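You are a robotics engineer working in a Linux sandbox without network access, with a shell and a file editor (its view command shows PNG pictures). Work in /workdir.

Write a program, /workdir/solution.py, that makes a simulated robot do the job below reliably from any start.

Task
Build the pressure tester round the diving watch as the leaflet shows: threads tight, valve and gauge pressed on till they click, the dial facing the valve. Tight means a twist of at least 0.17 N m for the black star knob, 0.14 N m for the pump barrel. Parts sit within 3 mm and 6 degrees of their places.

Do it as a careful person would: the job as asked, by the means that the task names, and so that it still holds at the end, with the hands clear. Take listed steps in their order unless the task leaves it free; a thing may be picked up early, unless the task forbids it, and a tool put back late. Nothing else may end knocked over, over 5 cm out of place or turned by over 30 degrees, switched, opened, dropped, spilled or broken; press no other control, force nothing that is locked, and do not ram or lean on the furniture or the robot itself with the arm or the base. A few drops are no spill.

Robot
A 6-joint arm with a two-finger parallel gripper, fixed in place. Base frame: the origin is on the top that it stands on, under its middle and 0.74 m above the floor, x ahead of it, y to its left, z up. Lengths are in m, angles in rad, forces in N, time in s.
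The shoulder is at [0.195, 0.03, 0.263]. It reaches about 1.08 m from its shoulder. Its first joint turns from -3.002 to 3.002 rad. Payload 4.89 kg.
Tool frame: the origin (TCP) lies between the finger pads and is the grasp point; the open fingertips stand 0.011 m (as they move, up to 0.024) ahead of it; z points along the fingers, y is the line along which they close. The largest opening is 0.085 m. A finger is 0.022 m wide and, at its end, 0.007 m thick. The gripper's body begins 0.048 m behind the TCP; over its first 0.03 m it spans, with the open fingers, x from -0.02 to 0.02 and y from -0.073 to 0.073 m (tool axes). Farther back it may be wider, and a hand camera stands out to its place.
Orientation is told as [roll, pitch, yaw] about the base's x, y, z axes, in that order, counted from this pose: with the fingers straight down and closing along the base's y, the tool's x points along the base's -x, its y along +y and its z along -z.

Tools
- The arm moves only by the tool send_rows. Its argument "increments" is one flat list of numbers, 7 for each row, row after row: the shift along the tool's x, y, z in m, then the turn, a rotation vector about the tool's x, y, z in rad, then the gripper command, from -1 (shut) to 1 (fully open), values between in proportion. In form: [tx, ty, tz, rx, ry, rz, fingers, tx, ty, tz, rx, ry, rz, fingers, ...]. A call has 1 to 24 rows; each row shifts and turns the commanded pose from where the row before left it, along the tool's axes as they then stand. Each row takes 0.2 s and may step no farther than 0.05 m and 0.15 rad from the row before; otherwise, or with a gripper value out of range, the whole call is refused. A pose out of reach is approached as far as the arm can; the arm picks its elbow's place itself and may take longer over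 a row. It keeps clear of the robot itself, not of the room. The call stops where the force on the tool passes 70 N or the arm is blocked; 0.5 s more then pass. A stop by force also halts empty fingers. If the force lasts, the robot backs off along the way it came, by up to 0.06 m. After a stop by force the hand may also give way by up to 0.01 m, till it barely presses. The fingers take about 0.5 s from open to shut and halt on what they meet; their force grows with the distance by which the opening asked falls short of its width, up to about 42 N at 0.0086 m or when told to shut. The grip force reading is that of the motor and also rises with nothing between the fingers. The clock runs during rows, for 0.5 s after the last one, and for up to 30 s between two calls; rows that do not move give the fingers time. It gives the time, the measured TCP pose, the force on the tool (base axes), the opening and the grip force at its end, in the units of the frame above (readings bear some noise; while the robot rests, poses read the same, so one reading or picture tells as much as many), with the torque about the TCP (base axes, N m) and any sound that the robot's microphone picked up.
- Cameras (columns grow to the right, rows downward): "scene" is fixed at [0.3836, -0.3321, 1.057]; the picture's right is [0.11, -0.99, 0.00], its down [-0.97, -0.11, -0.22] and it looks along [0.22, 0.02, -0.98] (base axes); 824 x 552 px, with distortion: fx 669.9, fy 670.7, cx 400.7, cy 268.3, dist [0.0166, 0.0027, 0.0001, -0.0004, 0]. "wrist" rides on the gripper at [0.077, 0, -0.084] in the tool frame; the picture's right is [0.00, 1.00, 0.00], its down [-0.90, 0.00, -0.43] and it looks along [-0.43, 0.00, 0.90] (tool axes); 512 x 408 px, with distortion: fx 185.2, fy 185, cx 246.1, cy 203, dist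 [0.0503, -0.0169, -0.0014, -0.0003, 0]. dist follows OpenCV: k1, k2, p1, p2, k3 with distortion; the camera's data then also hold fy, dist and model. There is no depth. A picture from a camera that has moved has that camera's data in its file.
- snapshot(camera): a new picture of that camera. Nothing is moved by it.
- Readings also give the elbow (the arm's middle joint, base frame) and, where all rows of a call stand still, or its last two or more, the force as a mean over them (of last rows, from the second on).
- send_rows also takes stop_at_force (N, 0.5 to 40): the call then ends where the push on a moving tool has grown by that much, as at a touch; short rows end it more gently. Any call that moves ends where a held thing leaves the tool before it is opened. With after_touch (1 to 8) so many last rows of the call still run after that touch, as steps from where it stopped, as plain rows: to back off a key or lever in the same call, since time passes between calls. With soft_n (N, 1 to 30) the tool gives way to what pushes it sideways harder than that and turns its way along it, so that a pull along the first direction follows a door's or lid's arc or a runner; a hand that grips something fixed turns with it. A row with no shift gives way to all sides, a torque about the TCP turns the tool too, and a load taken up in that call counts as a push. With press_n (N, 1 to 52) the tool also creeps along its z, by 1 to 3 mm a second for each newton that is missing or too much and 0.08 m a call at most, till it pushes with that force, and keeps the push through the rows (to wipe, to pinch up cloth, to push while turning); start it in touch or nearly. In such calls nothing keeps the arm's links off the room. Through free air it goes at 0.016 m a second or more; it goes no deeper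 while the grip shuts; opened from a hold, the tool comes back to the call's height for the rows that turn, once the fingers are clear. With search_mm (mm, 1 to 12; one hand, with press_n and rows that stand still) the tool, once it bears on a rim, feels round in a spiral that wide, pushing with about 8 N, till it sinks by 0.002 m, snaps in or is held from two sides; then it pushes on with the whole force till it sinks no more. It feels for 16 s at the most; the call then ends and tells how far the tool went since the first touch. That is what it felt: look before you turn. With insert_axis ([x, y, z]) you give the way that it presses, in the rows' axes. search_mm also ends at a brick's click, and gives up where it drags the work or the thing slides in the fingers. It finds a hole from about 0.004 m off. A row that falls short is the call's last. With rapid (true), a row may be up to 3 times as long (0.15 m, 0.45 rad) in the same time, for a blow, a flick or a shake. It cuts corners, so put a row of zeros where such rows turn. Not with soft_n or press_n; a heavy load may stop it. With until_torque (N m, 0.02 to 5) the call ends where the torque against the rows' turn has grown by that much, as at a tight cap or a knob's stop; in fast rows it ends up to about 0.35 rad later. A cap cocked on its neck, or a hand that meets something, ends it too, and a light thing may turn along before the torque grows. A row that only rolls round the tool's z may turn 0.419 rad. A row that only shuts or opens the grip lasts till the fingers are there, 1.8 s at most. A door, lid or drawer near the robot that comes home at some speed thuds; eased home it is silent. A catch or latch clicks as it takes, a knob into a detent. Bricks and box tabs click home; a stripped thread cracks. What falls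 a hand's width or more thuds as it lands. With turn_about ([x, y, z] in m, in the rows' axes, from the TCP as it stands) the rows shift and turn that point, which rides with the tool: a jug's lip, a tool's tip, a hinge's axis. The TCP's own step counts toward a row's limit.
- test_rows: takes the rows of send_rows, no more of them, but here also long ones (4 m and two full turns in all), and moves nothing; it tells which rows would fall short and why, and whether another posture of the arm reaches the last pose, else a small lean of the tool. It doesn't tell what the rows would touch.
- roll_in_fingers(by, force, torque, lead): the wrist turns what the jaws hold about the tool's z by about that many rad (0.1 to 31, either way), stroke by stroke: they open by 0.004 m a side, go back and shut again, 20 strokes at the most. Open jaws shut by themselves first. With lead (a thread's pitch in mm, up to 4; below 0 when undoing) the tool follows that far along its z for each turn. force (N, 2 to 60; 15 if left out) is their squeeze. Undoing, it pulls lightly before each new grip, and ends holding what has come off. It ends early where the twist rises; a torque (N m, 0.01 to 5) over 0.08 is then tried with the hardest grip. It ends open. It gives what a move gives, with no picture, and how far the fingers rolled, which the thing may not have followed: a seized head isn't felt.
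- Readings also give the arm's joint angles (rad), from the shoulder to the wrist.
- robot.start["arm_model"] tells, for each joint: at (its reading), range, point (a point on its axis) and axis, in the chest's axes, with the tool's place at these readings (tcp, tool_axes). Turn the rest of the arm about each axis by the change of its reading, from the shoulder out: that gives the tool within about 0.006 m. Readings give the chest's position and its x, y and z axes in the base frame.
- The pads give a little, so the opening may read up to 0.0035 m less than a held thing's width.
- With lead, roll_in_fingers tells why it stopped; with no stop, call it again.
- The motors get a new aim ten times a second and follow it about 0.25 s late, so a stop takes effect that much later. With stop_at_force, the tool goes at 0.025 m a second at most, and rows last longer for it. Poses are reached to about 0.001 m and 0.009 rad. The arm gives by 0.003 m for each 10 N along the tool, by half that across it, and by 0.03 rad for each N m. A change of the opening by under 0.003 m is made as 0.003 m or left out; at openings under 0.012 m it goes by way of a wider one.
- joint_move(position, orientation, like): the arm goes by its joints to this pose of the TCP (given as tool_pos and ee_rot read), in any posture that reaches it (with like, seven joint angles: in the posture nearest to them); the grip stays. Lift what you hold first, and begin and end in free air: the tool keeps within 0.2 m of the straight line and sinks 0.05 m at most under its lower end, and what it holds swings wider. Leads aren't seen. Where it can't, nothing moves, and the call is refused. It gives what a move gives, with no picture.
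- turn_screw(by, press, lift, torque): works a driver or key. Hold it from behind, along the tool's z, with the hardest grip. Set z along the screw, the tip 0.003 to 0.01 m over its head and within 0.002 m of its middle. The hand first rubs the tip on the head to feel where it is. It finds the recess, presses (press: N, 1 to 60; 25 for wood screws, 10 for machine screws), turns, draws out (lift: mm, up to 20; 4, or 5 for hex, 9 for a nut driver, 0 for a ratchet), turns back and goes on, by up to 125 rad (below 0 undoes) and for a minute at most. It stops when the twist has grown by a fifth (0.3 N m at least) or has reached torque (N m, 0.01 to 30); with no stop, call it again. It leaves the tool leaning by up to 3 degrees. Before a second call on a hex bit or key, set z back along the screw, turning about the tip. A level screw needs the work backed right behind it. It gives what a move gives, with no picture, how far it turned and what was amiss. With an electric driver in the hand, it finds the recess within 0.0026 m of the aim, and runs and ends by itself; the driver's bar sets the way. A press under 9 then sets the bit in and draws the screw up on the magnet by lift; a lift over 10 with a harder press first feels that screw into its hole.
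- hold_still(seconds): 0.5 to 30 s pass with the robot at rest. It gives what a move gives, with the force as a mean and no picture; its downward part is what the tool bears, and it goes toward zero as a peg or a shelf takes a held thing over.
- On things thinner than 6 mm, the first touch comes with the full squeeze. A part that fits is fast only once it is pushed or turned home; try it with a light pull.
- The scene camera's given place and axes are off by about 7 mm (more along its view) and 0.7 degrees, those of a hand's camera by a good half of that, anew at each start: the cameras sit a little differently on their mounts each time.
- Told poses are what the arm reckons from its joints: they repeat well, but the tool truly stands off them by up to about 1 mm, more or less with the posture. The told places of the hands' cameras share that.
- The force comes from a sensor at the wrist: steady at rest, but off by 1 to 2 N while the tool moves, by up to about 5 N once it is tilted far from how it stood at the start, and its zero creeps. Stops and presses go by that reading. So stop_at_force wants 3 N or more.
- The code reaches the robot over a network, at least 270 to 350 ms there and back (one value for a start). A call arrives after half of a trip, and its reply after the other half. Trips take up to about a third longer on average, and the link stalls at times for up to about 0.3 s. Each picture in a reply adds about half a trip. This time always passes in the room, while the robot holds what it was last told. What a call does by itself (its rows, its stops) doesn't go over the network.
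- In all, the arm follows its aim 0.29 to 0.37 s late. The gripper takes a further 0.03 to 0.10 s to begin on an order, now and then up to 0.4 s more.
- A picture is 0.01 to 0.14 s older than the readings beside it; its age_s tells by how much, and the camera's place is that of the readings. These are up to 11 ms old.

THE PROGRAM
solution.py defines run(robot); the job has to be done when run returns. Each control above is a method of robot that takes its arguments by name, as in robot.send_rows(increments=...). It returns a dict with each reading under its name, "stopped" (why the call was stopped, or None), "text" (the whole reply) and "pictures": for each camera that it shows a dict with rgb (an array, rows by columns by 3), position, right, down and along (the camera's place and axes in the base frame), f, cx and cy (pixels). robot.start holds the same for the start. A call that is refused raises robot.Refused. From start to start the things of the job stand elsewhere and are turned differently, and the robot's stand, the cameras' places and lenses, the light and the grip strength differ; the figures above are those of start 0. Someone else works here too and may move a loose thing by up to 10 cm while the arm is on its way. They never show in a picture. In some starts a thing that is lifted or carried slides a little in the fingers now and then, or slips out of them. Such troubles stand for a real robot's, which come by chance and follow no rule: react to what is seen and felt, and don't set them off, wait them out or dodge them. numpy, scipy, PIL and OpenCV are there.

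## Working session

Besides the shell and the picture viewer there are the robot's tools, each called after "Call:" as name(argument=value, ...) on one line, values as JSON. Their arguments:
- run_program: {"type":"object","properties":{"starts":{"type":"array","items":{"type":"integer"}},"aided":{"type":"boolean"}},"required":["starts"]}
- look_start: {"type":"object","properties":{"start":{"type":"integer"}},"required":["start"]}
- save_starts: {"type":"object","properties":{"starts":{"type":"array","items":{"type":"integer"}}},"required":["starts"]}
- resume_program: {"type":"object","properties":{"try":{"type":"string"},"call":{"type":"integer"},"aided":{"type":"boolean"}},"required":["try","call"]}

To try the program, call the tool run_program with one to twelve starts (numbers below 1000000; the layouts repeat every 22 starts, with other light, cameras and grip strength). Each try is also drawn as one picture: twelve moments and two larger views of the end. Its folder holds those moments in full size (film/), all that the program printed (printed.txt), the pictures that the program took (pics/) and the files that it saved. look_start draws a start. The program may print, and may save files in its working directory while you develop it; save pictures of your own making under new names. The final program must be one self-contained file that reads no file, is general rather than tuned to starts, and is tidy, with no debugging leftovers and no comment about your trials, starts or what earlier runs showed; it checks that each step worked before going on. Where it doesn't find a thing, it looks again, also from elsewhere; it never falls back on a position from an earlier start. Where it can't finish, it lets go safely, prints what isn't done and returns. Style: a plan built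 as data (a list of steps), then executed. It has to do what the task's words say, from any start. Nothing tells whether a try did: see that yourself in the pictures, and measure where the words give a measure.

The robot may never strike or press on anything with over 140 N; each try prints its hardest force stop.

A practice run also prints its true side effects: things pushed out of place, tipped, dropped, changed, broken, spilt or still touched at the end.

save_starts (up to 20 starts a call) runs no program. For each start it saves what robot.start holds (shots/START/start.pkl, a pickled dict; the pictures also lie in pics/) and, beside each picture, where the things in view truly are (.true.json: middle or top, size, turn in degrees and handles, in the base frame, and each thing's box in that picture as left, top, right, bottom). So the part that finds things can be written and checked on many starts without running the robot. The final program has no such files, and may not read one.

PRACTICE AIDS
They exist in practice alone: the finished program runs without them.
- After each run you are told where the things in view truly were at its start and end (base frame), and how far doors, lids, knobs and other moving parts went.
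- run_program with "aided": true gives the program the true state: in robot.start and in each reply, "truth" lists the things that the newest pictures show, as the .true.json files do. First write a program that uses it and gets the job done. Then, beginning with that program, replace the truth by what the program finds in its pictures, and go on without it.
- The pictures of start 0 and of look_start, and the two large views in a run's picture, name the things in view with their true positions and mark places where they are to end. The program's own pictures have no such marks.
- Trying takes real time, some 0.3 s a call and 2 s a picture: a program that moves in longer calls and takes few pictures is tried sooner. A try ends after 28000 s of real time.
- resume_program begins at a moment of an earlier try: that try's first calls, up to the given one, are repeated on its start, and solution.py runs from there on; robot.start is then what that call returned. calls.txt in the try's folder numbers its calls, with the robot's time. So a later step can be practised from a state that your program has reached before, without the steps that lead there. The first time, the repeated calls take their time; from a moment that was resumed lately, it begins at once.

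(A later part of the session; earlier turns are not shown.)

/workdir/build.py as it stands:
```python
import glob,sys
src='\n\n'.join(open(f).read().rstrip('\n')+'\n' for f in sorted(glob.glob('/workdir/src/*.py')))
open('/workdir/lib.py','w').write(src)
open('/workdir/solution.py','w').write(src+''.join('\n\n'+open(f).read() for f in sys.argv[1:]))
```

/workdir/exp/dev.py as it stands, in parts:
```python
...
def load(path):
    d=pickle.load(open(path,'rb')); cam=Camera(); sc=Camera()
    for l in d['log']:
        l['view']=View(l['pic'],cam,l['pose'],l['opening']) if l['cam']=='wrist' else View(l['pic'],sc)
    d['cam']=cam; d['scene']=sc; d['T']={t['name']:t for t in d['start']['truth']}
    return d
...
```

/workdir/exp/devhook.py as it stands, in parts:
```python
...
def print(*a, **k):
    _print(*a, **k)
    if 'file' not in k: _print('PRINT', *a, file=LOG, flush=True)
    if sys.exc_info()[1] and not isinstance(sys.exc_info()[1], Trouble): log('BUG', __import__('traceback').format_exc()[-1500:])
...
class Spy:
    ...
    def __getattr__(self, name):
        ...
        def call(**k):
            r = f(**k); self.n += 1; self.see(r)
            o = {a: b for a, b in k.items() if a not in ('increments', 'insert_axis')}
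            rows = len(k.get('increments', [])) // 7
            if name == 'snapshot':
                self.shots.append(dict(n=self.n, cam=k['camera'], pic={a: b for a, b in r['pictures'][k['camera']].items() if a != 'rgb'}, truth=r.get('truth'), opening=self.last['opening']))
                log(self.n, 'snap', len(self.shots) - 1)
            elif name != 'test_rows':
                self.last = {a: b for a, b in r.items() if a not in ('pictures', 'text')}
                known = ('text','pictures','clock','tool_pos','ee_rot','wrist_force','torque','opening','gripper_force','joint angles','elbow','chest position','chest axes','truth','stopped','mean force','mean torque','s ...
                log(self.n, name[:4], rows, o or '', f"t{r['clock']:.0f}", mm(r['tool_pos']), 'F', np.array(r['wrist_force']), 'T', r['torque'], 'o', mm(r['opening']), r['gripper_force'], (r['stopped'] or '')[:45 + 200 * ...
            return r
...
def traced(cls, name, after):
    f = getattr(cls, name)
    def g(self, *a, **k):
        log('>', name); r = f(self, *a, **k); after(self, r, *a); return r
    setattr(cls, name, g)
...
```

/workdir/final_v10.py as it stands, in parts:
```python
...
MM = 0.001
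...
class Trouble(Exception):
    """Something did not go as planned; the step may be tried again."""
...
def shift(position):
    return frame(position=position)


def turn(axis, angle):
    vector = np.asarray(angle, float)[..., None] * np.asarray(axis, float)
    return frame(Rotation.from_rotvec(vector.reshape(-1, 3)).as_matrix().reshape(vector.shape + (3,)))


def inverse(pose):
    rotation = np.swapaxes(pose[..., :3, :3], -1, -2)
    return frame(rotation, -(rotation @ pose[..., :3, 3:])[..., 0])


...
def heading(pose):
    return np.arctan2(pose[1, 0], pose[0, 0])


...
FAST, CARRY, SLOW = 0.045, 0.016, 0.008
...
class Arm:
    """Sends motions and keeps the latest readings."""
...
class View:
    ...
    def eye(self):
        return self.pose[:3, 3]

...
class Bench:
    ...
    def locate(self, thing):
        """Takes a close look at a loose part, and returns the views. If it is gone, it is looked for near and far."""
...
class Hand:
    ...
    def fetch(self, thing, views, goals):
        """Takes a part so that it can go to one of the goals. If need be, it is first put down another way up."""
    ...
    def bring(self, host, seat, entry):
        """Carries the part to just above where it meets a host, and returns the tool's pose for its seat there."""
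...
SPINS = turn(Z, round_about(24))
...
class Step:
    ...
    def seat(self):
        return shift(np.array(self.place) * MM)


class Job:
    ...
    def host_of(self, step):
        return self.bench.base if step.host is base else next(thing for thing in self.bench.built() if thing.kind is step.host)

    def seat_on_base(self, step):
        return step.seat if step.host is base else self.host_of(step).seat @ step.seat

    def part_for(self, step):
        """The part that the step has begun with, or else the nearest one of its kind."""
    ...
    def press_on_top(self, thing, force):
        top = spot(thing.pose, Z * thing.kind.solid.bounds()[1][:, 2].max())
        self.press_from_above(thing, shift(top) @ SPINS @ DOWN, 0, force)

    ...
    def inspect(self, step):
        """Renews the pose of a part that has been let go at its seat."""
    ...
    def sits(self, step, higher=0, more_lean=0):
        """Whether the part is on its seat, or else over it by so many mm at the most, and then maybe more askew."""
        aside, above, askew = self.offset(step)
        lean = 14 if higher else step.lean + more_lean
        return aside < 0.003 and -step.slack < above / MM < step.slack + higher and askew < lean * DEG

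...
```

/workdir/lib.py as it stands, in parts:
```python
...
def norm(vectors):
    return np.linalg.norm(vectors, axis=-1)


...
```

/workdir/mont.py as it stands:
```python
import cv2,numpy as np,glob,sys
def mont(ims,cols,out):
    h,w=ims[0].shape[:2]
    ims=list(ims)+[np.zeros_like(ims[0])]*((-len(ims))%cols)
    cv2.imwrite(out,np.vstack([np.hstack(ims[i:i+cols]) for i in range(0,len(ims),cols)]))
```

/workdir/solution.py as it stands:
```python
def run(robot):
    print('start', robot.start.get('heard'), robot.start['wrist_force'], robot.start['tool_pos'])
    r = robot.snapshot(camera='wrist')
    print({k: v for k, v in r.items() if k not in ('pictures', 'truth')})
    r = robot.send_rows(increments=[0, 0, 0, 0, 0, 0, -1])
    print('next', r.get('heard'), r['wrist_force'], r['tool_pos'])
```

```bash
cd /workdir; cat > exp/p88.py <<'E'
from exp.sub import sub
sub('00', '''class Astray(Trouble):''', '''class Stuck(Trouble):
    """A part does not come away under a light pull."""


class Astray(Trouble):''')
sub('60', '''raise Trouble(f"the {kind.name} is stuck")''', '''raise Stuck(f"the {kind.name} is stuck")''')
sub('70', '''    def insert(self, step):
        """Fetches the part and lowers it onto its seat till it stops. Says False if it lies there already."""
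        arm, hand, thing, host = self.arm, self.hand, self.part_for(step), self.host_of(step)
''', '''    def pick_up(self, step, views):
        """Takes the part in a grip in which it can go to its seat."""
        goal, is_keyed = self.seat_on_base(step) @ shift(Z * step.stops_at * MM), step.kind.folds == 1
        self.hand.fetch(self.part_for(step), views, goal @ (SPINS[:1] if is_keyed else SPINS))
        self.spin = np.eye(4) if is_keyed else turn(Z, heading(inverse(self.host_of(step).pose) @ self.hand.move.goal))

    def insert(self, step):
        """Fetches the part and lowers it onto its seat till it stops. Says False if it lies there already."""
        arm, thing = self.arm, self.part_for(step)
''')
sub('70', '''            goal = self.seat_on_base(step) @ shift(Z * step.stops_at * MM)
            hand.fetch(thing, views, goal @ (SPINS[:1] if step.kind.folds == 1 else SPINS))
            self.spin = turn(Z, heading(inverse(host.pose) @ hand.move.goal)) if step.kind.folds != 1 else np.eye(4)
        self.tool_at_seat = hand.bring(host, step.seat @ self.spin, step.entry * MM)
''', '''            self.pick_up(step, views)
        self.tool_at_seat = self.hand.bring(self.host_of(step), step.seat @ self.spin, step.entry * MM)
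''')
sub('70', '''    def accept(self, step):
''', '''    def is_fast(self, step):
        """Whether a part withstands a light pull. If it does not, it is now in the fingers."""
        try:
            self.pick_up(step, self.bench.locate(self.part_for(step)))
        except Stuck:
            return True
        return False

    def accept(self, step):
''')
sub('70', '''        """Pushes the part on, harder and harder, till it clicks: first as it is held, then with the fingertips."""
''', '''        """Pushes the part on, harder and harder, till it clicks: first as it is held, then with the fingertips.

        A click between two calls goes unheard, so a silent part is tried with a pull and then pressed once more.
        """
''')
sub('70', '''        if arm.clicks == clicks:
            raise Trouble(f"the {step.kind.name} does not click")
        self.accept(step)
''', '''        if arm.clicks == clicks:
            if not (self.sits(step) and self.is_fast(step)):
                raise Trouble(f"the {step.kind.name} does not click")
            self.press_on_top(thing, 52)
            self.inspect(step)
        self.accept(step)
''')
E
python3 -m exp.p88; python3 build.py; awk 'length>130' solution.py | wc -l; diff final_v10.py solution.py
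cat > exp/deaf.py <<'E'
_note = Arm.note
def note(self, reply):
    """practice: the first click of each part goes unheard"""
    before = self.clicks; r = _note(self, reply)
    job = getattr(self.robot, 'job', None)
    if self.clicks > before and job and job.left and job.left[0] not in DEAF:
        DEAF.append(job.left[0]); self.clicks = before; log('DEAF')
    return r
DEAF = []
Arm.note = note
traced(Job, 'is_fast', lambda s, r, p: log('IS FAST', r))
E
cat > exp/t102.py <<'E'
import sys,glob,os,cv2,json
import numpy as np
sys.path.insert(0,'/workdir')
from mont import mont
# for each run: the last wrist pictures, enlarged
ims=[]
for run in sys.argv[1:]:
    files=sorted(glob.glob(f'runs/{run}/pics/*wrist.png'),key=lambda f:int(os.path.basename(f).split('_')[0]))
    im=cv2.imread(sorted(glob.glob(f'runs/{run}/film/*'))[-1]); print(run,sorted(os.listdir(f'runs/{run}/film'))[-3:],im.shape)
E
python3 exp/t102.py 050_start320
```

```text
0
31a32,35
> class Stuck(Trouble):
>     """A part does not come away under a light pull."""
> 
> 
1943c1947
<             raise Trouble(f"the {kind.name} is stuck")
---
>             raise Stuck(f"the {kind.name} is stuck")
2304a2309,2314
>     def pick_up(self, step, views):
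>         """Takes the part in a grip in which it can go to its seat."""
>         goal, is_keyed = self.seat_on_base(step) @ shift(Z * step.stops_at * MM), step.kind.folds == 1
>         self.hand.fetch(self.part_for(step), views, goal @ (SPINS[:1] if is_keyed else SPINS))
>         self.spin = np.eye(4) if is_keyed else turn(Z, heading(inverse(self.host_of(step).pose) @ self.hand.move.goal))
> 
2307c2317
<         arm, hand, thing, host = self.arm, self.hand, self.part_for(step), self.host_of(step)
---
>         arm, thing = self.arm, self.part_for(step)
2314,2317c2324,2325
<             goal = self.seat_on_base(step) @ shift(Z * step.stops_at * MM)
<             hand.fetch(thing, views, goal @ (SPINS[:1] if step.kind.folds == 1 else SPINS))
<             self.spin = turn(Z, heading(inverse(host.pose) @ hand.move.goal)) if step.kind.folds != 1 else np.eye(4)
<         self.tool_at_seat = hand.bring(host, step.seat @ self.spin, step.entry * MM)
---
>             self.pick_up(step, views)
>         self.tool_at_seat = self.hand.bring(self.host_of(step), step.seat @ self.spin, step.entry * MM)
2399a2408,2415
>     def is_fast(self, step):
>         """Whether a part withstands a light pull. If it does not, it is now in the fingers."""
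>         try:
>             self.pick_up(step, self.bench.locate(self.part_for(step)))
>         except Stuck:
>             return True
>         return False
> 
2460c2476,2479
<         """Pushes the part on, harder and harder, till it clicks: first as it is held, then with the fingertips."""
---
>         """Pushes the part on, harder and harder, till it clicks: first as it is held, then with the fingertips.
> 
>         A click between two calls goes unheard, so a silent part is tried with a pull and then pressed once more.
>         """
2479c2498,2501
<             raise Trouble(f"the {step.kind.name} does not click")
---
>             if not (self.sits(step) and self.is_fast(step)):
>                 raise Trouble(f"the {step.kind.name} does not click")
>             self.press_on_top(thing, 52)
>             self.inspect(step)
050_start320 ['09_1413s.png', '10_1739s.png', '11_2084s.png'] (400, 640, 3)
```

```bash
cd /workdir; cat > exp/t102.py <<'E'
"""side views of the finished chamber: python3 exp/t102.py RUN start:x:y ..."""
from dev import *
import json
ims=[]
for a in sys.argv[2:]:
    s,x,y=a.split(':'); run=f'{sys.argv[1]}_start{s}'; p=np.array([float(x),float(y),0.085])
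    files=sorted(glob.glob(f'runs/{run}/pics/*wrist.png'),key=lambda f:int(os.path.basename(f).split('_')[0]))[-45:]
    best=[]
    for f in files:
        d=json.load(open(f[:-3]+'json')); v=p-d['position']; z=v@d['along']
        if z<0.05: continue
        px=np.array([v@d['right'],v@d['down']])/z*d['f']+(d['cx'],d['cy']); r=0.085*d['f']/z
        if px[0]-0.6*r<0 or px[0]+0.6*r>512 or px[1]-0.6*r<0 or px[1]+0.5*r>245: continue
        best.append((norm(v[:2])/norm(v)*min(1,0.2/norm(v))**0.7,f,px,r))
    best.sort(key=lambda b:-b[0])
    for _,f,px,r in (best[0],best[min(3,len(best)-1)]):
        k=150/r; im=cv2.warpAffine(cv2.imread(f),np.array([[k,0,150-k*px[0]],[0,k,150-k*px[1]]]),(300,300),flags=cv2.INTER_CUBIC)
        cv2.putText(im,f"{s} {os.path.basename(f)[:3]}/{os.path.basename(files[-1])[:3]}",(5,20),0,0.6,(0,255,255),2); ims.append(im)
mont(ims,6,'v/m.png')
E
python3 exp/t102.py 050 320:0.249:-0.436 321:0.239:-0.549 322:0.24:-0.449 323:0.24:-0.45 324:0.558:-0.221 325:0.485:-0.148 326:0.179:-0.557 327:0.571:-0.228 329:0.239:-0.45; python3 build.py exp/devhook.py exp/deaf.py
```

```text
(no output)
```

View /workdir/v/m.png

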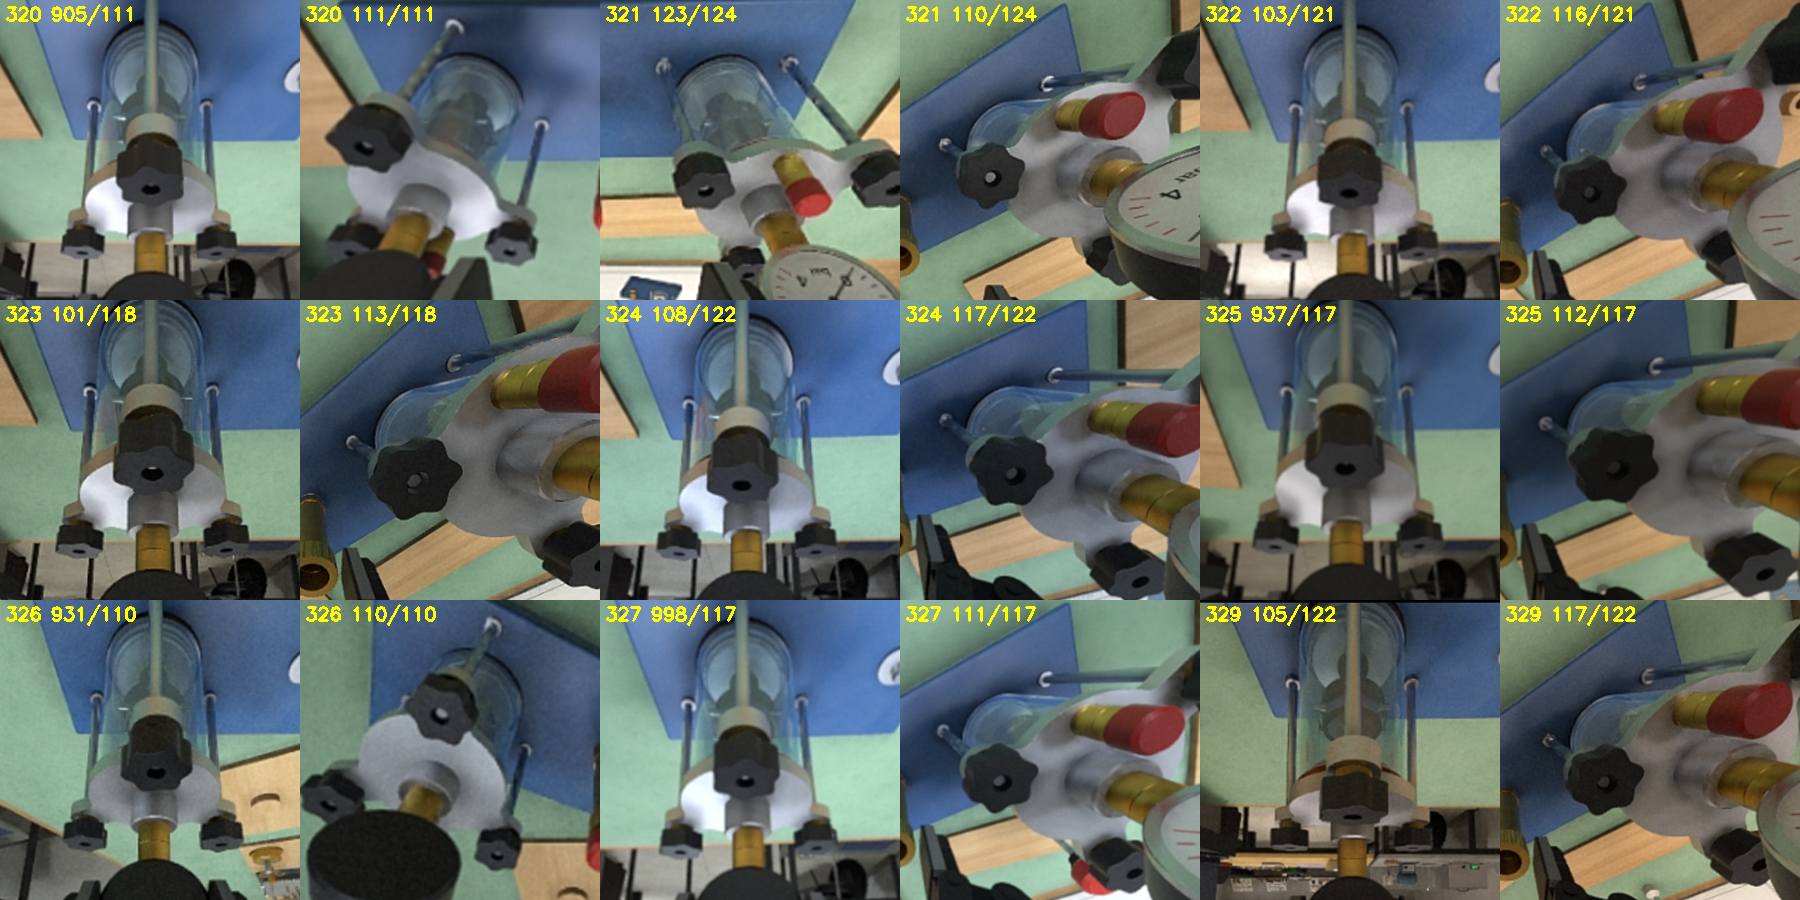

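Call:
run_program(starts=[328,321,324,326,300,303,305,307,308,317], aided=true)

```text
start 328: the program ran to its end; ended at 2603 s after 1300 calls; force stops 0; side effects: none; picture: runs/053_start328/film.png
truly, at the start (base frame, m): tester base middle [0.237, -0.43, 0.067], turned -90.0 degrees; black seal ring middle [0.215, -0.132, 0.019], turned -86.0 degrees; watch stand middle [0.386, -0.23, 0.028], turned 133.0 degrees; diving watch middle [0.434, -0.115, 0.015], turned 25.0 degrees; clear cylinder middle [0.022, -0.298, 0.04], turned -156.0 degrees; orange lip seal middle [0.222, -0.233, 0.014], turned -86.0 degrees; chamber lid middle [0.378, -0.361, 0.025], turned 105.0 degrees; pump plunger middle [0.362, -0.603, 0.053], turned -159.0 degrees; black star knob middle [0.451, -0.514, 0.008], turned -24.0 degrees; black star knob middle [0.106, -0.377, 0.008], turned -179.0 degrees; black star knob middle [0.437, -0.456, 0.008], turned 150.0 degrees; pressure gauge middle [0.09, -0.583, 0.01], turned -139.0 degrees; red bleed valve middle [0.482, -0.692, 0.007], turned -92.0 degrees; pump barrel middle [0.367, -0.658, 0.021], turned -179.0 degrees; knob board middle [0.37, -0.43, 0.004], turned -90.0 degrees; pump board middle [0.305, -0.654, 0.022], turned -90.0 degrees
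truly, at the end (base frame, m): tester base middle [0.236, -0.429, 0.067], turned -91.0 degrees; black seal ring middle [0.239, -0.399, 0.024], turned 5.0 degrees; watch stand middle [0.239, -0.399, 0.044], turned 162.0 degrees; diving watch middle [0.238, -0.4, 0.067], turned 89.0 degrees; clear cylinder middle [0.239, -0.399, 0.067], turned -113.0 degrees; chamber lid middle [0.25, -0.4, 0.13], turned -91.0 degrees; pump plunger middle [0.237, -0.497, 0.092], turned -42.0 degrees; black star knob middle [0.215, -0.439, 0.129], turned -40.0 degrees; black star knob middle [0.285, -0.4, 0.129], turned 12.0 degrees; pressure gauge middle [0.239, -0.4, 0.171], turned -90.0 degrees; red bleed valve middle [0.213, -0.399, 0.136], turned -88.0 degrees; pump barrel middle [0.237, -0.497, 0.071], turned -172.0 degrees; knob board middle [0.37, -0.43, 0.004], turned -90.0 degrees; pump board middle [0.305, -0.654, 0.022], turned -90.0 degrees; pressure tester leaflet middle [0.581, -0.43, 0.133], turned -90.0 degrees; fourth wheel middle [0.288, -0.848, 0.029], turned -90.0 degrees

start 321: the program ran to its end; ended at 2892 s after 1448 calls; force stops 0; side effects: none; picture: runs/053_start321/film.png
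truly, at the start (base frame, m): tester base middle [0.237, -0.58, 0.067], turned -90.0 degrees; black seal ring middle [0.089, -0.248, 0.019], turned -95.0 degrees; watch stand middle [0.119, -0.596, 0.02], turned 44.0 degrees; diving watch middle [0.157, -0.33, 0.017], turned -64.0 degrees; clear cylinder middle [0.42, -0.442, 0.044], turned 98.0 degrees; orange lip seal middle [0.437, -0.319, 0.006], turned 124.0 degrees; chamber lid middle [0.197, -0.889, 0.025], turned -127.0 degrees; pump plunger middle [0.306, -0.891, 0.015], turned 134.0 degrees; black star knob middle [0.116, -0.505, 0.008], turned -49.0 degrees; black star knob middle [0.345, -0.678, 0.008], turned -155.0 degrees; black star knob middle [0.324, -0.631, 0.008], turned 10.0 degrees; pressure gauge middle [0.074, -0.752, 0.01], turned 37.0 degrees; red bleed valve middle [0.297, -0.802, 0.015], turned 65.0 degrees; pump barrel middle [0.469, -0.885, 0.013], turned -36.0 degrees
truly, at the end (base frame, m): tester base middle [0.237, -0.579, 0.067], turned -90.0 degrees; black seal ring middle [0.239, -0.549, 0.025], turned -12.0 degrees; watch stand middle [0.239, -0.55, 0.044], turned 135.0 degrees; diving watch middle [0.238, -0.55, 0.067], turned 91.0 degrees; clear cylinder middle [0.239, -0.549, 0.067], turned -9.0 degrees; chamber lid middle [0.25, -0.55, 0.13], turned -90.0 degrees; pump plunger middle [0.239, -0.647, 0.092], turned -61.0 degrees; black star knob middle [0.216, -0.51, 0.129], turned -124.0 degrees; black star knob middle [0.216, -0.589, 0.129], turned 85.0 degrees; black star knob middle [0.285, -0.549, 0.129], turned 179.0 degrees; pressure gauge middle [0.239, -0.55, 0.171], turned -89.0 degrees; red bleed valve middle [0.213, -0.55, 0.136], turned 29.0 degrees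; pump barrel middle [0.239, -0.647, 0.071], turned 139.0 degrees; pump board middle [0.305, -0.804, 0.022], turned -90.0 degrees; knob board middle [0.388, -0.542, 0.004], turned -87.0 degrees; pressure tester leaflet middle [0.577, -0.601, 0.133], turned -91.0 degrees
press the valve on: the part slipped out of the fingers
press the valve on: the part slipped out of the fingers
screw the pump barrel onto its stud: the part slipped out of the fingers
screw the pump barrel onto its stud: the part slipped out of the fingers

start 324: the program ran to its end; ended at 2719 s after 1296 calls; force stops 0; side effects: none; picture: runs/053_start324/film.png
truly, at the start (base frame, m): tester base middle [0.578, -0.244, 0.067], turned -46.0 degrees; black seal ring middle [0.361, -0.064, 0.019], turned -45.0 degrees; watch stand middle [0.534, -0.074, 0.028], turned 56.0 degrees; diving watch middle [0.398, 0.078, 0.007], turned 3.0 degrees; clear cylinder middle [0.387, -0.291, 0.04], turned 107.0 degrees; orange lip seal middle [0.479, -0.134, 0.014], turned -139.0 degrees; chamber lid middle [0.81, -0.432, 0.025], turned 71.0 degrees; pump plunger middle [0.843, -0.248, 0.053], turned -147.0 degrees; black star knob middle [0.474, -0.342, 0.008], turned -4.0 degrees; black star knob middle [0.759, -0.137, 0.008], turned -23.0 degrees; black star knob middle [0.726, -0.098, 0.008], turned -165.0 degrees; pressure gauge middle [0.813, -0.29, 0.018], turned 148.0 degrees; red bleed valve middle [0.678, -0.485, 0.007], turned -99.0 degrees; pump barrel middle [0.976, -0.294, 0.017], turned -71.0 degrees; seal board middle [0.467, -0.036, 0.01], turned -45.0 degrees; pressure tester leaflet middle [0.821, 0.0, 0.133], turned -45.0 degrees
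truly, at the end (base frame, m): tester base middle [0.577, -0.245, 0.067], turned -46.0 degrees; black seal ring middle [0.558, -0.222, 0.024], turned 40.0 degrees; watch stand middle [0.558, -0.222, 0.044], turned 138.0 degrees; diving watch middle [0.558, -0.223, 0.067], turned 134.0 degrees; clear cylinder middle [0.558, -0.222, 0.067], turned 151.0 degrees; chamber lid middle [0.567, -0.214, 0.13], turned -46.0 degrees; pump plunger middle [0.626, -0.293, 0.092], turned 128.0 degrees; black star knob middle [0.591, -0.19, 0.129], turned -62.0 degrees; black star knob middle [0.569, -0.266, 0.129], turned -35.0 degrees; black star knob middle [0.514, -0.209, 0.129], turned -41.0 degrees; pressure gauge middle [0.559, -0.222, 0.171], turned -45.0 degrees; red bleed valve middle [0.54, -0.24, 0.136], turned -172.0 degrees; pump barrel middle [0.626, -0.292, 0.071], turned 176.0 degrees; knob board middle [0.672, -0.148, 0.004], turned -45.0 degrees; pump board middle [0.793, -0.335, 0.022], turned -48.0 degrees; pressure tester leaflet middle [0.821, 0.0, 0.133], turned -45.0 degrees
set the stand into the boss: the part slipped out of the fingers
run knob 1 down its rod: the part slipped out of the fingers
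slide the plunger into the barrel: the part slipped out of the fingers
slide the plunger into the barrel: the part slipped out of the fingers

start 326: the program ran to its end; ended at 2489 s after 1212 calls; force stops 0; side effects: none; picture: runs/053_start326/film.png
truly, at the start (base frame, m): tester base middle [0.204, -0.574, 0.067], turned -27.0 degrees; black seal ring middle [0.21, -0.301, 0.019], turned -90.0 degrees; watch stand middle [0.301, -0.297, 0.028], turned -25.0 degrees; diving watch middle [0.301, -0.205, 0.007], turned 56.0 degrees; clear cylinder middle [0.422, -0.309, 0.048], turned -32.0 degrees; orange lip seal middle [0.22, -0.411, 0.014], turned -179.0 degrees; chamber lid middle [0.148, -0.757, 0.023], turned -74.0 degrees; pump plunger middle [0.299, -0.917, 0.045], turned -23.0 degrees; black star knob middle [0.456, -0.678, 0.008], turned 103.0 degrees; black star knob middle [0.443, -0.618, 0.008], turned 72.0 degrees; black star knob middle [0.365, -0.666, 0.016], turned -20.0 degrees; pressure gauge middle [0.327, -0.836, 0.018], turned 54.0 degrees; red bleed valve middle [0.233, -0.883, 0.015], turned 86.0 degrees; pump barrel middle [0.453, -0.496, 0.013], turned 166.0 degrees; seal board middle [0.305, -0.356, 0.01], turned -90.0 degrees; wiring chart middle [0.449, 0.195, 0.133], turned -90.0 degrees
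truly, at the end (base frame, m): tester base middle [0.204, -0.574, 0.067], turned -26.0 degrees; black seal ring middle [0.178, -0.559, 0.024], turned -177.0 degrees; clear cylinder middle [0.178, -0.558, 0.067], turned -132.0 degrees; chamber lid middle [0.183, -0.548, 0.13], turned -26.0 degrees; pump plunger middle [0.266, -0.601, 0.092], turned -108.0 degrees; black star knob middle [0.204, -0.597, 0.129], turned -25.0 degrees; black star knob middle [0.132, -0.562, 0.129], turned 166.0 degrees; black star knob middle [0.198, -0.517, 0.129], turned 83.0 degrees; pressure gauge middle [0.178, -0.558, 0.171], turned -26.0 degrees; red bleed valve middle [0.167, -0.582, 0.136], turned 109.0 degrees; pump barrel middle [0.266, -0.601, 0.071], turned -31.0 degrees; knob board middle [0.37, -0.58, 0.004], turned -90.0 degrees; pump board middle [0.305, -0.804, 0.022], turned -90.0 degrees; pressure tester leaflet middle [0.581, -0.58, 0.133], turned -90.0 degrees; seal board middle [0.305, -0.356, 0.01], turned -90.0 degrees

start 300: the program ran to its end; ended at 2591 s after 1327 calls; force stops 0; side effects: none; picture: runs/053_start300/film.png
truly, at the start (base frame, m): tester base middle [0.237, -0.48, 0.067], turned -90.0 degrees; black seal ring middle [0.222, -0.21, 0.019], turned -90.0 degrees; watch stand middle [0.119, -0.497, 0.02], turned -34.0 degrees; diving watch middle [0.338, -0.184, 0.015], turned -36.0 degrees; clear cylinder middle [0.413, -0.363, 0.048], turned -43.0 degrees; orange lip seal middle [0.083, -0.374, 0.006], turned -99.0 degrees; chamber lid middle [0.245, -0.704, 0.034], turned 59.0 degrees; pump plunger middle [0.368, -0.77, 0.053], turned 118.0 degrees; black star knob middle [0.449, -0.51, 0.008], turned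 102.0 degrees; black star knob middle [0.455, -0.441, 0.008], turned 86.0 degrees; black star knob middle [0.079, -0.645, 0.008], turned 17.0 degrees; pressure gauge middle [0.485, -0.786, 0.01], turned -103.0 degrees; red bleed valve middle [0.425, -0.723, 0.015], turned -173.0 degrees; pump barrel middle [0.35, -0.47, 0.016], turned -171.0 degrees; seal board middle [0.317, -0.265, 0.01], turned -90.0 degrees; pressure tester leaflet middle [0.581, -0.48, 0.133], turned -90.0 degrees
truly, at the end (base frame, m): tester base middle [0.238, -0.479, 0.067], turned -90.0 degrees; black seal ring middle [0.24, -0.449, 0.024], turned -78.0 degrees; clear cylinder middle [0.24, -0.449, 0.067], turned 47.0 degrees; chamber lid middle [0.252, -0.449, 0.13], turned -90.0 degrees; pump plunger middle [0.24, -0.547, 0.092], turned 137.0 degrees; black star knob middle [0.286, -0.449, 0.129], turned 79.0 degrees; black star knob middle [0.217, -0.409, 0.129], turned 38.0 degrees; black star knob middle [0.217, -0.489, 0.129], turned 156.0 degrees; pressure gauge middle [0.24, -0.449, 0.171], turned -89.0 degrees; red bleed valve middle [0.214, -0.449, 0.136], turned 21.0 degrees; pump barrel middle [0.24, -0.547, 0.071], turned 59.0 degrees; pump board middle [0.305, -0.704, 0.022], turned -90.0 degrees; knob board middle [0.391, -0.48, 0.004], turned -94.0 degrees; pressure tester leaflet middle [0.581, -0.48, 0.133], turned -90.0 degrees; seal board middle [0.317, -0.265, 0.01], turned -91.0 degrees; fourth wheel middle [0.288, -0.898, 0.029], turned -90.0 degrees

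start 303: the program ran to its end; ended at 2682 s after 1285 calls; force stops 0; side effects: none; picture: runs/053_start303/film.png
truly, at the start (base frame, m): tester base middle [0.507, -0.172, 0.067], turned -45.0 degrees; black seal ring middle [0.226, -0.026, 0.019], turned -55.0 degrees; watch stand middle [0.449, -0.307, 0.02], turned -84.0 degrees; diving watch middle [0.404, 0.067, 0.015], turned 169.0 degrees; clear cylinder middle [0.432, -0.019, 0.048], turned -75.0 degrees; orange lip seal middle [0.322, -0.272, 0.006], turned 81.0 degrees; chamber lid middle [0.632, -0.434, 0.022], turned 158.0 degrees; pump plunger middle [0.657, -0.047, 0.045], turned 12.0 degrees; black star knob middle [0.548, 0.039, 0.008], turned -137.0 degrees; black star knob middle [0.62, -0.011, 0.008], turned -131.0 degrees; black star knob middle [0.872, -0.187, 0.008], turned -174.0 degrees; pressure gauge middle [0.754, -0.397, 0.015], turned -170.0 degrees; red bleed valve middle [0.722, -0.089, 0.007], turned -164.0 degrees; pump barrel middle [0.639, -0.127, 0.019], turned -62.0 degrees; seal board middle [0.335, -0.016, 0.01], turned -55.0 degrees; pressure tester leaflet middle [0.751, 0.075, 0.133], turned -44.0 degrees
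truly, at the end (base frame, m): tester base middle [0.507, -0.169, 0.067], turned -45.0 degrees; black seal ring middle [0.487, -0.146, 0.024], turned 71.0 degrees; watch stand middle [0.487, -0.146, 0.044], turned 20.0 degrees; diving watch middle [0.486, -0.146, 0.067], turned 135.0 degrees; clear cylinder middle [0.487, -0.146, 0.067], turned 75.0 degrees; chamber lid middle [0.495, -0.138, 0.13], turned -45.0 degrees; pump plunger middle [0.556, -0.216, 0.092], turned -154.0 degrees; black star knob middle [0.442, -0.134, 0.129], turned 121.0 degrees; black star knob middle [0.52, -0.114, 0.129], turned -114.0 degrees; black star knob middle [0.499, -0.19, 0.129], turned -44.0 degrees; pressure gauge middle [0.487, -0.146, 0.171], turned -46.0 degrees; red bleed valve middle [0.469, -0.164, 0.136], turned -83.0 degrees; pump barrel middle [0.556, -0.215, 0.071], turned -35.0 degrees; knob board middle [0.601, -0.078, 0.004], turned -45.0 degrees; pump board middle [0.713, -0.282, 0.022], turned -45.0 degrees; pressure tester leaflet middle [0.751, 0.075, 0.133], turned -44.0 degrees

start 305: the program ran to its end; ended at 2451 s after 1221 calls; force stops 0; side effects: none; picture: runs/053_start305/film.png
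truly, at the start (base frame, m): tester base middle [0.591, -0.251, 0.067], turned -46.0 degrees; black seal ring middle [0.336, -0.021, 0.019], turned -47.0 degrees; watch stand middle [0.497, -0.07, 0.028], turned 166.0 degrees; diving watch middle [0.438, 0.023, 0.016], turned 175.0 degrees; clear cylinder middle [0.386, -0.193, 0.04], turned 46.0 degrees; orange lip seal middle [0.427, -0.306, 0.006], turned 62.0 degrees; chamber lid middle [0.776, -0.472, 0.025], turned 38.0 degrees; pump plunger middle [0.637, -0.145, 0.053], turned -52.0 degrees; black star knob middle [0.629, -0.001, 0.008], turned 95.0 degrees; black star knob middle [0.69, -0.065, 0.008], turned -36.0 degrees; black star knob middle [0.472, -0.372, 0.008], turned 70.0 degrees; pressure gauge middle [0.77, -0.174, 0.01], turned -137.0 degrees; red bleed valve middle [0.532, -0.382, 0.007], turned 28.0 degrees; pump barrel middle [0.846, -0.313, 0.021], turned -96.0 degrees; pressure tester leaflet middle [0.813, 0.013, 0.133], turned -45.0 degrees; seal board middle [0.443, 0.004, 0.01], turned -47.0 degrees
truly, at the end (base frame, m): tester base middle [0.588, -0.251, 0.067], turned -48.0 degrees; black seal ring middle [0.57, -0.227, 0.024], turned 42.0 degrees; watch stand middle [0.57, -0.227, 0.044], turned -166.0 degrees; diving watch middle [0.568, -0.228, 0.067], turned 131.0 degrees; clear cylinder middle [0.57, -0.227, 0.067], turned 137.0 degrees; chamber lid middle [0.578, -0.22, 0.13], turned -49.0 degrees; pump plunger middle [0.635, -0.3, 0.092], turned 81.0 degrees; black star knob middle [0.579, -0.272, 0.129], turned 45.0 degrees; black star knob middle [0.604, -0.196, 0.129], turned -84.0 degrees; pressure gauge middle [0.57, -0.227, 0.171], turned -49.0 degrees; red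 bleed valve middle [0.55, -0.244, 0.136], turned 69.0 degrees; pump barrel middle [0.635, -0.3, 0.071], turned -120.0 degrees; knob board middle [0.675, -0.151, 0.004], turned -53.0 degrees; pump board middle [0.786, -0.384, 0.022], turned -45.0 degrees; pressure tester leaflet middle [0.813, 0.013, 0.133], turned -45.0 degrees; fourth wheel middle [0.909, -0.502, 0.029], turned -45.0 degrees

start 307: the program ran to its end; ended at 2554 s after 1256 calls; force stops 0; side effects: none; picture: runs/053_start307/film.png
truly, at the start (base frame, m): tester base middle [0.237, -0.48, 0.067], turned -90.0 degrees; black seal ring middle [0.185, -0.143, 0.019], turned -90.0 degrees; watch stand middle [0.312, -0.175, 0.028], turned -105.0 degrees; diving watch middle [0.114, -0.362, 0.007], turned 49.0 degrees; clear cylinder middle [0.204, -0.24, 0.048], turned -4.0 degrees; orange lip seal middle [0.414, -0.157, 0.014], turned 22.0 degrees; chamber lid middle [0.374, -0.791, 0.026], turned 129.0 degrees; pump plunger middle [0.446, -0.469, 0.045], turned -113.0 degrees; black star knob middle [0.43, -0.639, 0.008], turned -35.0 degrees; black star knob middle [0.325, -0.481, 0.008], turned -163.0 degrees; black star knob middle [0.424, -0.372, 0.008], turned 29.0 degrees; pressure gauge middle [0.099, -0.48, 0.01], turned 154.0 degrees; red bleed valve middle [0.312, -0.687, 0.015], turned -166.0 degrees; pump barrel middle [0.392, -0.466, 0.019], turned -130.0 degrees; seal board middle [0.28, -0.199, 0.01], turned -90.0 degrees; knob board middle [0.37, -0.48, 0.004], turned -90.0 degrees
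truly, at the end (base frame, m): tester base middle [0.238, -0.479, 0.067], turned -91.0 degrees; black seal ring middle [0.24, -0.449, 0.024], turned 6.0 degrees; watch stand middle [0.24, -0.449, 0.044], turned 87.0 degrees; diving watch middle [0.239, -0.449, 0.067], turned 89.0 degrees; clear cylinder middle [0.24, -0.449, 0.067], turned 56.0 degrees; chamber lid middle [0.252, -0.449, 0.13], turned -91.0 degrees; pump plunger middle [0.239, -0.547, 0.092], turned -84.0 degrees; black star knob middle [0.217, -0.488, 0.129], turned -144.0 degrees; black star knob middle [0.286, -0.449, 0.129], turned -84.0 degrees; black star knob middle [0.218, -0.409, 0.129], turned 102.0 degrees; pressure gauge middle [0.241, -0.449, 0.171], turned -90.0 degrees; red bleed valve middle [0.215, -0.449, 0.136], turned -154.0 degrees; pump barrel middle [0.239, -0.547, 0.071], turned -142.0 degrees; knob board middle [0.37, -0.48, 0.004], turned -90.0 degrees; pump board middle [0.223, -0.721, 0.022], turned -79.0 degrees; pressure tester leaflet middle [0.581, -0.48, 0.133], turned -90.0 degrees

start 308: the program ran to its end; ended at 2566 s after 1269 calls; force stops 0; side effects: none; picture: runs/053_start308/film.png
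truly, at the start (base frame, m): tester base middle [0.546, -0.339, 0.067], turned 45.0 degrees; black seal ring middle [0.303, -0.106, 0.019], turned -40.0 degrees; watch stand middle [0.613, 0.009, 0.02], turned 136.0 degrees; diving watch middle [0.48, 0.058, 0.013], turned 119.0 degrees; clear cylinder middle [0.314, -0.003, 0.045], turned -163.0 degrees; orange lip seal middle [0.427, -0.162, 0.014], turned 136.0 degrees; chamber lid middle [0.702, -0.534, 0.021], turned 82.0 degrees; pump plunger middle [0.757, -0.131, 0.045], turned -133.0 degrees; black star knob middle [0.728, -0.092, 0.008], turned 130.0 degrees; black star knob middle [0.63, -0.222, 0.008], turned -35.0 degrees; black star knob middle [0.494, -0.247, 0.008], turned -135.0 degrees; pressure gauge middle [0.761, -0.296, 0.018], turned -129.0 degrees; red bleed valve middle [0.833, -0.298, 0.015], turned 51.0 degrees; pump barrel middle [0.795, -0.487, 0.021], turned -31.0 degrees; seal board middle [0.405, -0.068, 0.01], turned -40.0 degrees; knob board middle [0.672, -0.148, 0.004], turned -45.0 degrees
truly, at the end (base frame, m): tester base middle [0.544, -0.338, 0.067], turned 45.0 degrees; black seal ring middle [0.522, -0.359, 0.024], turned -106.0 degrees; watch stand middle [0.522, -0.358, 0.044], turned -59.0 degrees; diving watch middle [0.523, -0.36, 0.067], turned -132.0 degrees; clear cylinder middle [0.522, -0.358, 0.067], turned 107.0 degrees; chamber lid middle [0.513, -0.35, 0.13], turned 45.0 degrees; pump plunger middle [0.591, -0.289, 0.092], turned -43.0 degrees; black star knob middle [0.566, -0.346, 0.129], turned 109.0 degrees; black star knob middle [0.51, -0.403, 0.129], turned -62.0 degrees; black star knob middle [0.489, -0.326, 0.129], turned -25.0 degrees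; pressure gauge middle [0.521, -0.358, 0.171], turned 46.0 degrees; red bleed valve middle [0.54, -0.376, 0.136], turned -109.0 degrees; pump barrel middle [0.591, -0.289, 0.071], turned 115.0 degrees; knob board middle [0.672, -0.148, 0.004], turned -45.0 degrees; pump board middle [0.785, -0.391, 0.022], turned -40.0 degrees; seal board middle [0.405, -0.068, 0.01], turned -40.0 degrees
run knob 1 down its rod: the black star knob has been moved
press the valve on: no clear way for the arm

start 317: the program ran to its end; ended at 2972 s after 1418 calls; force stops 1, the hardest at 70 N; side effects: none; picture: runs/053_start317/film.png
truly, at the start (base frame, m): tester base middle [0.782, 0.241, 0.067], turned 0.0 degrees; black seal ring middle [0.501, 0.21, 0.019], turned 0.0 degrees; watch stand middle [0.434, 0.398, 0.02], turned 133.0 degrees; diving watch middle [0.427, 0.251, 0.007], turned -74.0 degrees; clear cylinder middle [0.572, 0.415, 0.048], turned -31.0 degrees; orange lip seal middle [0.654, 0.084, 0.006], turned -180.0 degrees; chamber lid middle [1.065, 0.167, 0.024], turned -85.0 degrees; pump plunger middle [0.923, 0.276, 0.053], turned 21.0 degrees; black star knob middle [0.819, 0.11, 0.008], turned -71.0 degrees; black star knob middle [0.736, 0.435, 0.008], turned 175.0 degrees; black star knob middle [0.688, 0.435, 0.008], turned 97.0 degrees; pressure gauge middle [0.811, 0.046, 0.01], turned 103.0 degrees; red bleed valve middle [0.797, 0.33, 0.011], turned -120.0 degrees; pump barrel middle [1.029, 0.343, 0.021], turned 72.0 degrees; wiring chart middle [0.005, 0.449, 0.133], turned 0.0 degrees; seal board middle [0.556, 0.305, 0.01], turned 0.0 degrees
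truly, at the end (base frame, m): tester base middle [0.78, 0.24, 0.067], turned -1.0 degrees; black seal ring middle [0.75, 0.242, 0.024], turned 1.0 degrees; clear cylinder middle [0.751, 0.242, 0.067], turned 28.0 degrees; chamber lid middle [0.751, 0.254, 0.13], turned -1.0 degrees; pump plunger middle [0.848, 0.241, 0.092], turned 78.0 degrees; black star knob middle [0.751, 0.289, 0.129], turned 20.0 degrees; black star knob middle [0.71, 0.22, 0.129], turned -71.0 degrees; black star knob middle [0.79, 0.219, 0.129], turned 35.0 degrees; pressure gauge middle [0.751, 0.243, 0.171], turned 0.0 degrees; red bleed valve middle [0.75, 0.217, 0.136], turned -68.0 degrees; pump barrel middle [0.848, 0.241, 0.071], turned -105.0 degrees; knob board middle [0.78, 0.37, 0.004], turned 0.0 degrees; pump board middle [1.018, 0.315, 0.022], turned -3.0 degrees; pressure tester leaflet middle [0.789, 0.58, 0.133], turned 1.0 degrees; seal board middle [0.556, 0.305, 0.01], turned 0.0 degrees; fourth wheel middle [1.198, 0.288, 0.029], turned 0.0 degrees
lay the black ring round the boss: the part slipped out of the fingers
have the pump barrel within reach: the part slipped out of the fingers
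```

```bash
cd /workdir; for s in 328 321 324 326 300 303 305 307 308 317; do echo -n "$s: "; grep -o "DEAF\|IS FAST.*\|BUG\|heard': '[a-z]*\|SHIFTED tester.*" runs/053_start$s/log.txt | tr '\n' ';'; echo; done; grep -B3 "IS FAST" runs/053_start305/log.txt | head -2 >/dev/null; grep -h -A12 "> is_fast" runs/053_start305/log.txt >/dev/null; awk '/> is_fast/{f=1} f{print} /IS FAST/{f=0}' runs/053_start305/log.txt | grep -v "^>\| snap " | tail -16 | cut -c1-170
```

```text
328: heard': 'snap;DEAF;IS FAST True;heard': 'snap;DEAF;IS FAST True;
321: heard': 'snap;DEAF;IS FAST True;heard': 'snap;DEAF;IS FAST True;heard': 'thud;
324: heard': 'thud;heard': 'snap;DEAF;heard': 'pop;IS FAST True;heard': 'snap;heard': 'snap;DEAF;IS FAST True;heard': 'thud;
326: heard': 'snap;DEAF;IS FAST True;heard': 'snap;DEAF;IS FAST True;
300: heard': 'snap;DEAF;IS FAST True;heard': 'snap;DEAF;IS FAST True;
303: heard': 'snap;DEAF;IS FAST True;heard': 'snap;DEAF;IS FAST True;
305: heard': 'snap;DEAF;IS FAST True;heard': 'snap;DEAF;IS FAST True;
307: heard': 'snap;DEAF;IS FAST True;heard': 'snap;DEAF;IS FAST True;
308: heard': 'snap;DEAF;IS FAST True;heard': 'snap;DEAF;IS FAST True;
317: heard': 'snap;DEAF;IS FAST True;heard': 'snap;DEAF;IS FAST True;
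1025 send 1  t2040 [ 576.7 -216.9  242.7] F [-2.9 -0.6 -0.5] T [0.05, -0.38, 0.12] o 66.4 0.2  
1026 send 6  t2042 [ 569.5 -226.1  243. ] F [-3.3 -0.5 -0.8] T [0.07, -0.47, 0.0] o 66.4 0.0  
1028 send 4  t2045 [ 569.3 -227.3  213.2] F [-2.8 -0.1  0.1] T [0.01, -0.38, 0.01] o 66.4 0.0  
1029 send 2  t2046 [ 569.4 -227.2  213.2] F [-2.9 -0.1  0.3] T [0.01, -0.4, 0.01] o 66.4 0.1  
1030 send 2  t2047 [ 569.2 -227.6  212. ] F [-2.8 -0.3  0.4] T [0.04, -0.38, 0.01] o 66.4 0.1  
1031 send 2  t2049 [ 569.1 -227.3  213.2] F [-3.2 -0.6 -0.2] T [0.09, -0.45, -0.01] o 66.4 0.0  
1032 send 3 {'stop_at_force': 5} t2050 [ 569.1 -228.   195.8] F [-3.2 -0.7  0.5] T [0.11, -0.46, 0.0] o 66.4 0.1  
1033 send 3 {'stop_at_force': 3} t2052 [ 569.1 -228.3  192.9] F [-2.8 -0.3  0.6] T [0.05, -0.4, 0.0] o 66.4 0.0  
reached [-0.4  0.2  0. ] [0.1 0.1 0.2]
1034 send 1  t2054 [ 569.  -228.1  193.1] F [-6.6 -0.3  1.6] T [0.14, -0.4, 0.0] o 50.0 49.7  
1035 send 4 {'stop_at_force': 8} t2055 [ 568.3 -227.6  193.1] F [-7.6  2.7  0.1] T [0.07, -0.4, 0.0] o 50.0 50.0 stopped in row 3: the force on the tool chang 
1036 send 1  t2056 [ 568.3 -227.6  193.1] F [-7.3  2.5  0.2] T [0.06, -0.4, 0.0] o 50.0 50.1  
1037 send 1  t2058 [ 568.3 -227.6  193.2] F [-8.1  0.8  0.2] T [0.03, -0.41, 0.0] o 50.0 49.7  
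1038 send 4  t2060 [ 568.3 -227.6  201.8] F [-2.8  0.1  0. ] T [-0.02, -0.39, -0.01] o 66.4 0.1  
1039 send 3  t2062 [ 568.3 -227.6  242.1] F [-3.5 -0.4  0. ] T [0.06, -0.49, 0.0] o 66.4 0.2  
IS FAST True
```

```bash
cd /workdir; n=$(grep -n "passe" runs/053_start317/log.txt | head -1 | cut -d: -f1); echo $n; sed -n "$((n-22)),$((n+14))p" runs/053_start317/log.txt | cut -c1-300
```

```text
1237
914 send 4  t1881 [750.6 217.9 170.9] F [-0.7  0.3  0.2] T [-0.05, -0.09, -0.01] o 29.6 0.0  
915 send 3  t1882 [750.8 217.8 201.1] F [-0.5  0.   0. ] T [0.01, -0.03, -0.02] o 29.6 0.0  
> inspect
916 send 1  t1884 [750.8 217.8 200.9] F [-0.1  0.  -0.3] T [0.03, 0.02, -0.02] o 29.6 0.1  
917 send 1  t1885 [750.8 217.8 200.9] F [-0.4 -0.3  0. ] T [0.05, -0.03, -0.02] o 85.3 0.0  
918 send 3  t1887 [754.7 225.2 216.3] F [ 0.2  0.4 -0.1] T [-0.06, 0.04, -0.01] o 85.3 0.0  
919 snap 192
920 send 18  t1892 [741.6 234.9 215.2] F [-0.3  0.6 -0.7] T [-0.13, -0.05, -0.03] o 85.3 0.2  
921 snap 193
922 send 14  t1897 [766.4 226.8 214.5] F [-0.6  0.7  0.4] T [-0.08, -0.1, 0.06] o 85.3 0.1  
923 snap 194
inspected 0.68 [0.2 4. ] 0.5 err [ 0.9 -0.5 -0.2] tilt 0.5 true 0 yaw -67 z 0.141
> press_from_above
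924 send 1  t1900 [766.4 226.7 214.3] F [-0.3  0.4  0.2] T [-0.03, -0.06, 0.03] o 0.0 30.5  
925 send 22  t1905 [750.2 216.7 207.9] F [0.2 0.6 0. ] T [-0.07, 0.04, -0.03] o 0.0 30.4  
926 send 2  t1906 [750.3 216.5 197.6] F [-0.2  0.4  0. ] T [-0.04, -0.02, 0.01] o 0.0 30.6  
927 send 2  t1908 [749.7 217.4 196.8] F [ 0.1 -0.2  0.7] T [0.03, 0.01, -0.02] o 0.0 30.4  
928 send 2  t1909 [749.6 217.4 197.9] F [-0.7  0.1 -0.1] T [-0.03, -0.09, -0.01] o 0.0 30.8  
929 send 2  t1911 [750.8 216.5 197.7] F [-0.3  0.4  0.4] T [-0.05, -0.03, 0.0] o 0.0 30.5  
930 send 3 {'stop_at_force': 5} t1912 [749.6 216.3 181.5] F [0.2 0.  0.6] T [0.0, 0.05, 0.0] o 0.0 30.5  
931 send 17 {'stop_at_force': 5} t1915 [749.5 216.3 177.1] F [0.  0.9 1.3] T [-0.1, 0.03, 0.02] o 0.0 30.1 stopped in row 9: the force on the tool chang 
> push
932 send 6  t1917 [749.8 216.3 172.5] F [0.8 0.7 0.8] T [-0.07, -0.04, 0.01] o 0.0 30.8 stopped in row 6: the force on the tool passed its limit at 70 N (the readings are from after the stop); the commanded pose is now the measured one {'heard': 'snap'}
DEAF
pushed 40 [750.7 215.8 172.7] [1.1 0.3 0.4] 0
> push
933 send 6  t1920 [749.5 216.3 172.4] F [-7.5 -0.7 24.5] T [-0.14, 0.2, 0.01] o 0.0 37.8  
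pushed 40 [750.4 215.8 172.6] [-7.2 -1.1 24.1] 0
> push
934 send 3  t1921 [749.4 216.3 172.4] F [-7.4 -0.7 33.8] T [-0.09, 0.13, 0.02] o 0.0 38.2  
pushed 40 [750.3 215.8 172.6] [-7.1 -1.1 33.4] 0
> push
935 send 2  t1922 [749.3 216.3 172.3] F [-4.6 -0.3 37.5] T [-0.07, 0.13, 0.01] o 0.0 37.6  
pushed 40 [750.2 215.8 172.5] [-4.3 -0.7 37.1] 0
936 send 3  t1924 [746.8 215.9 194.6] F [-0.2  0.3  0.3] T [-0.06, -0.02, -0.04] o 0.0 30.7  
pressed 40 0
> inspect
```

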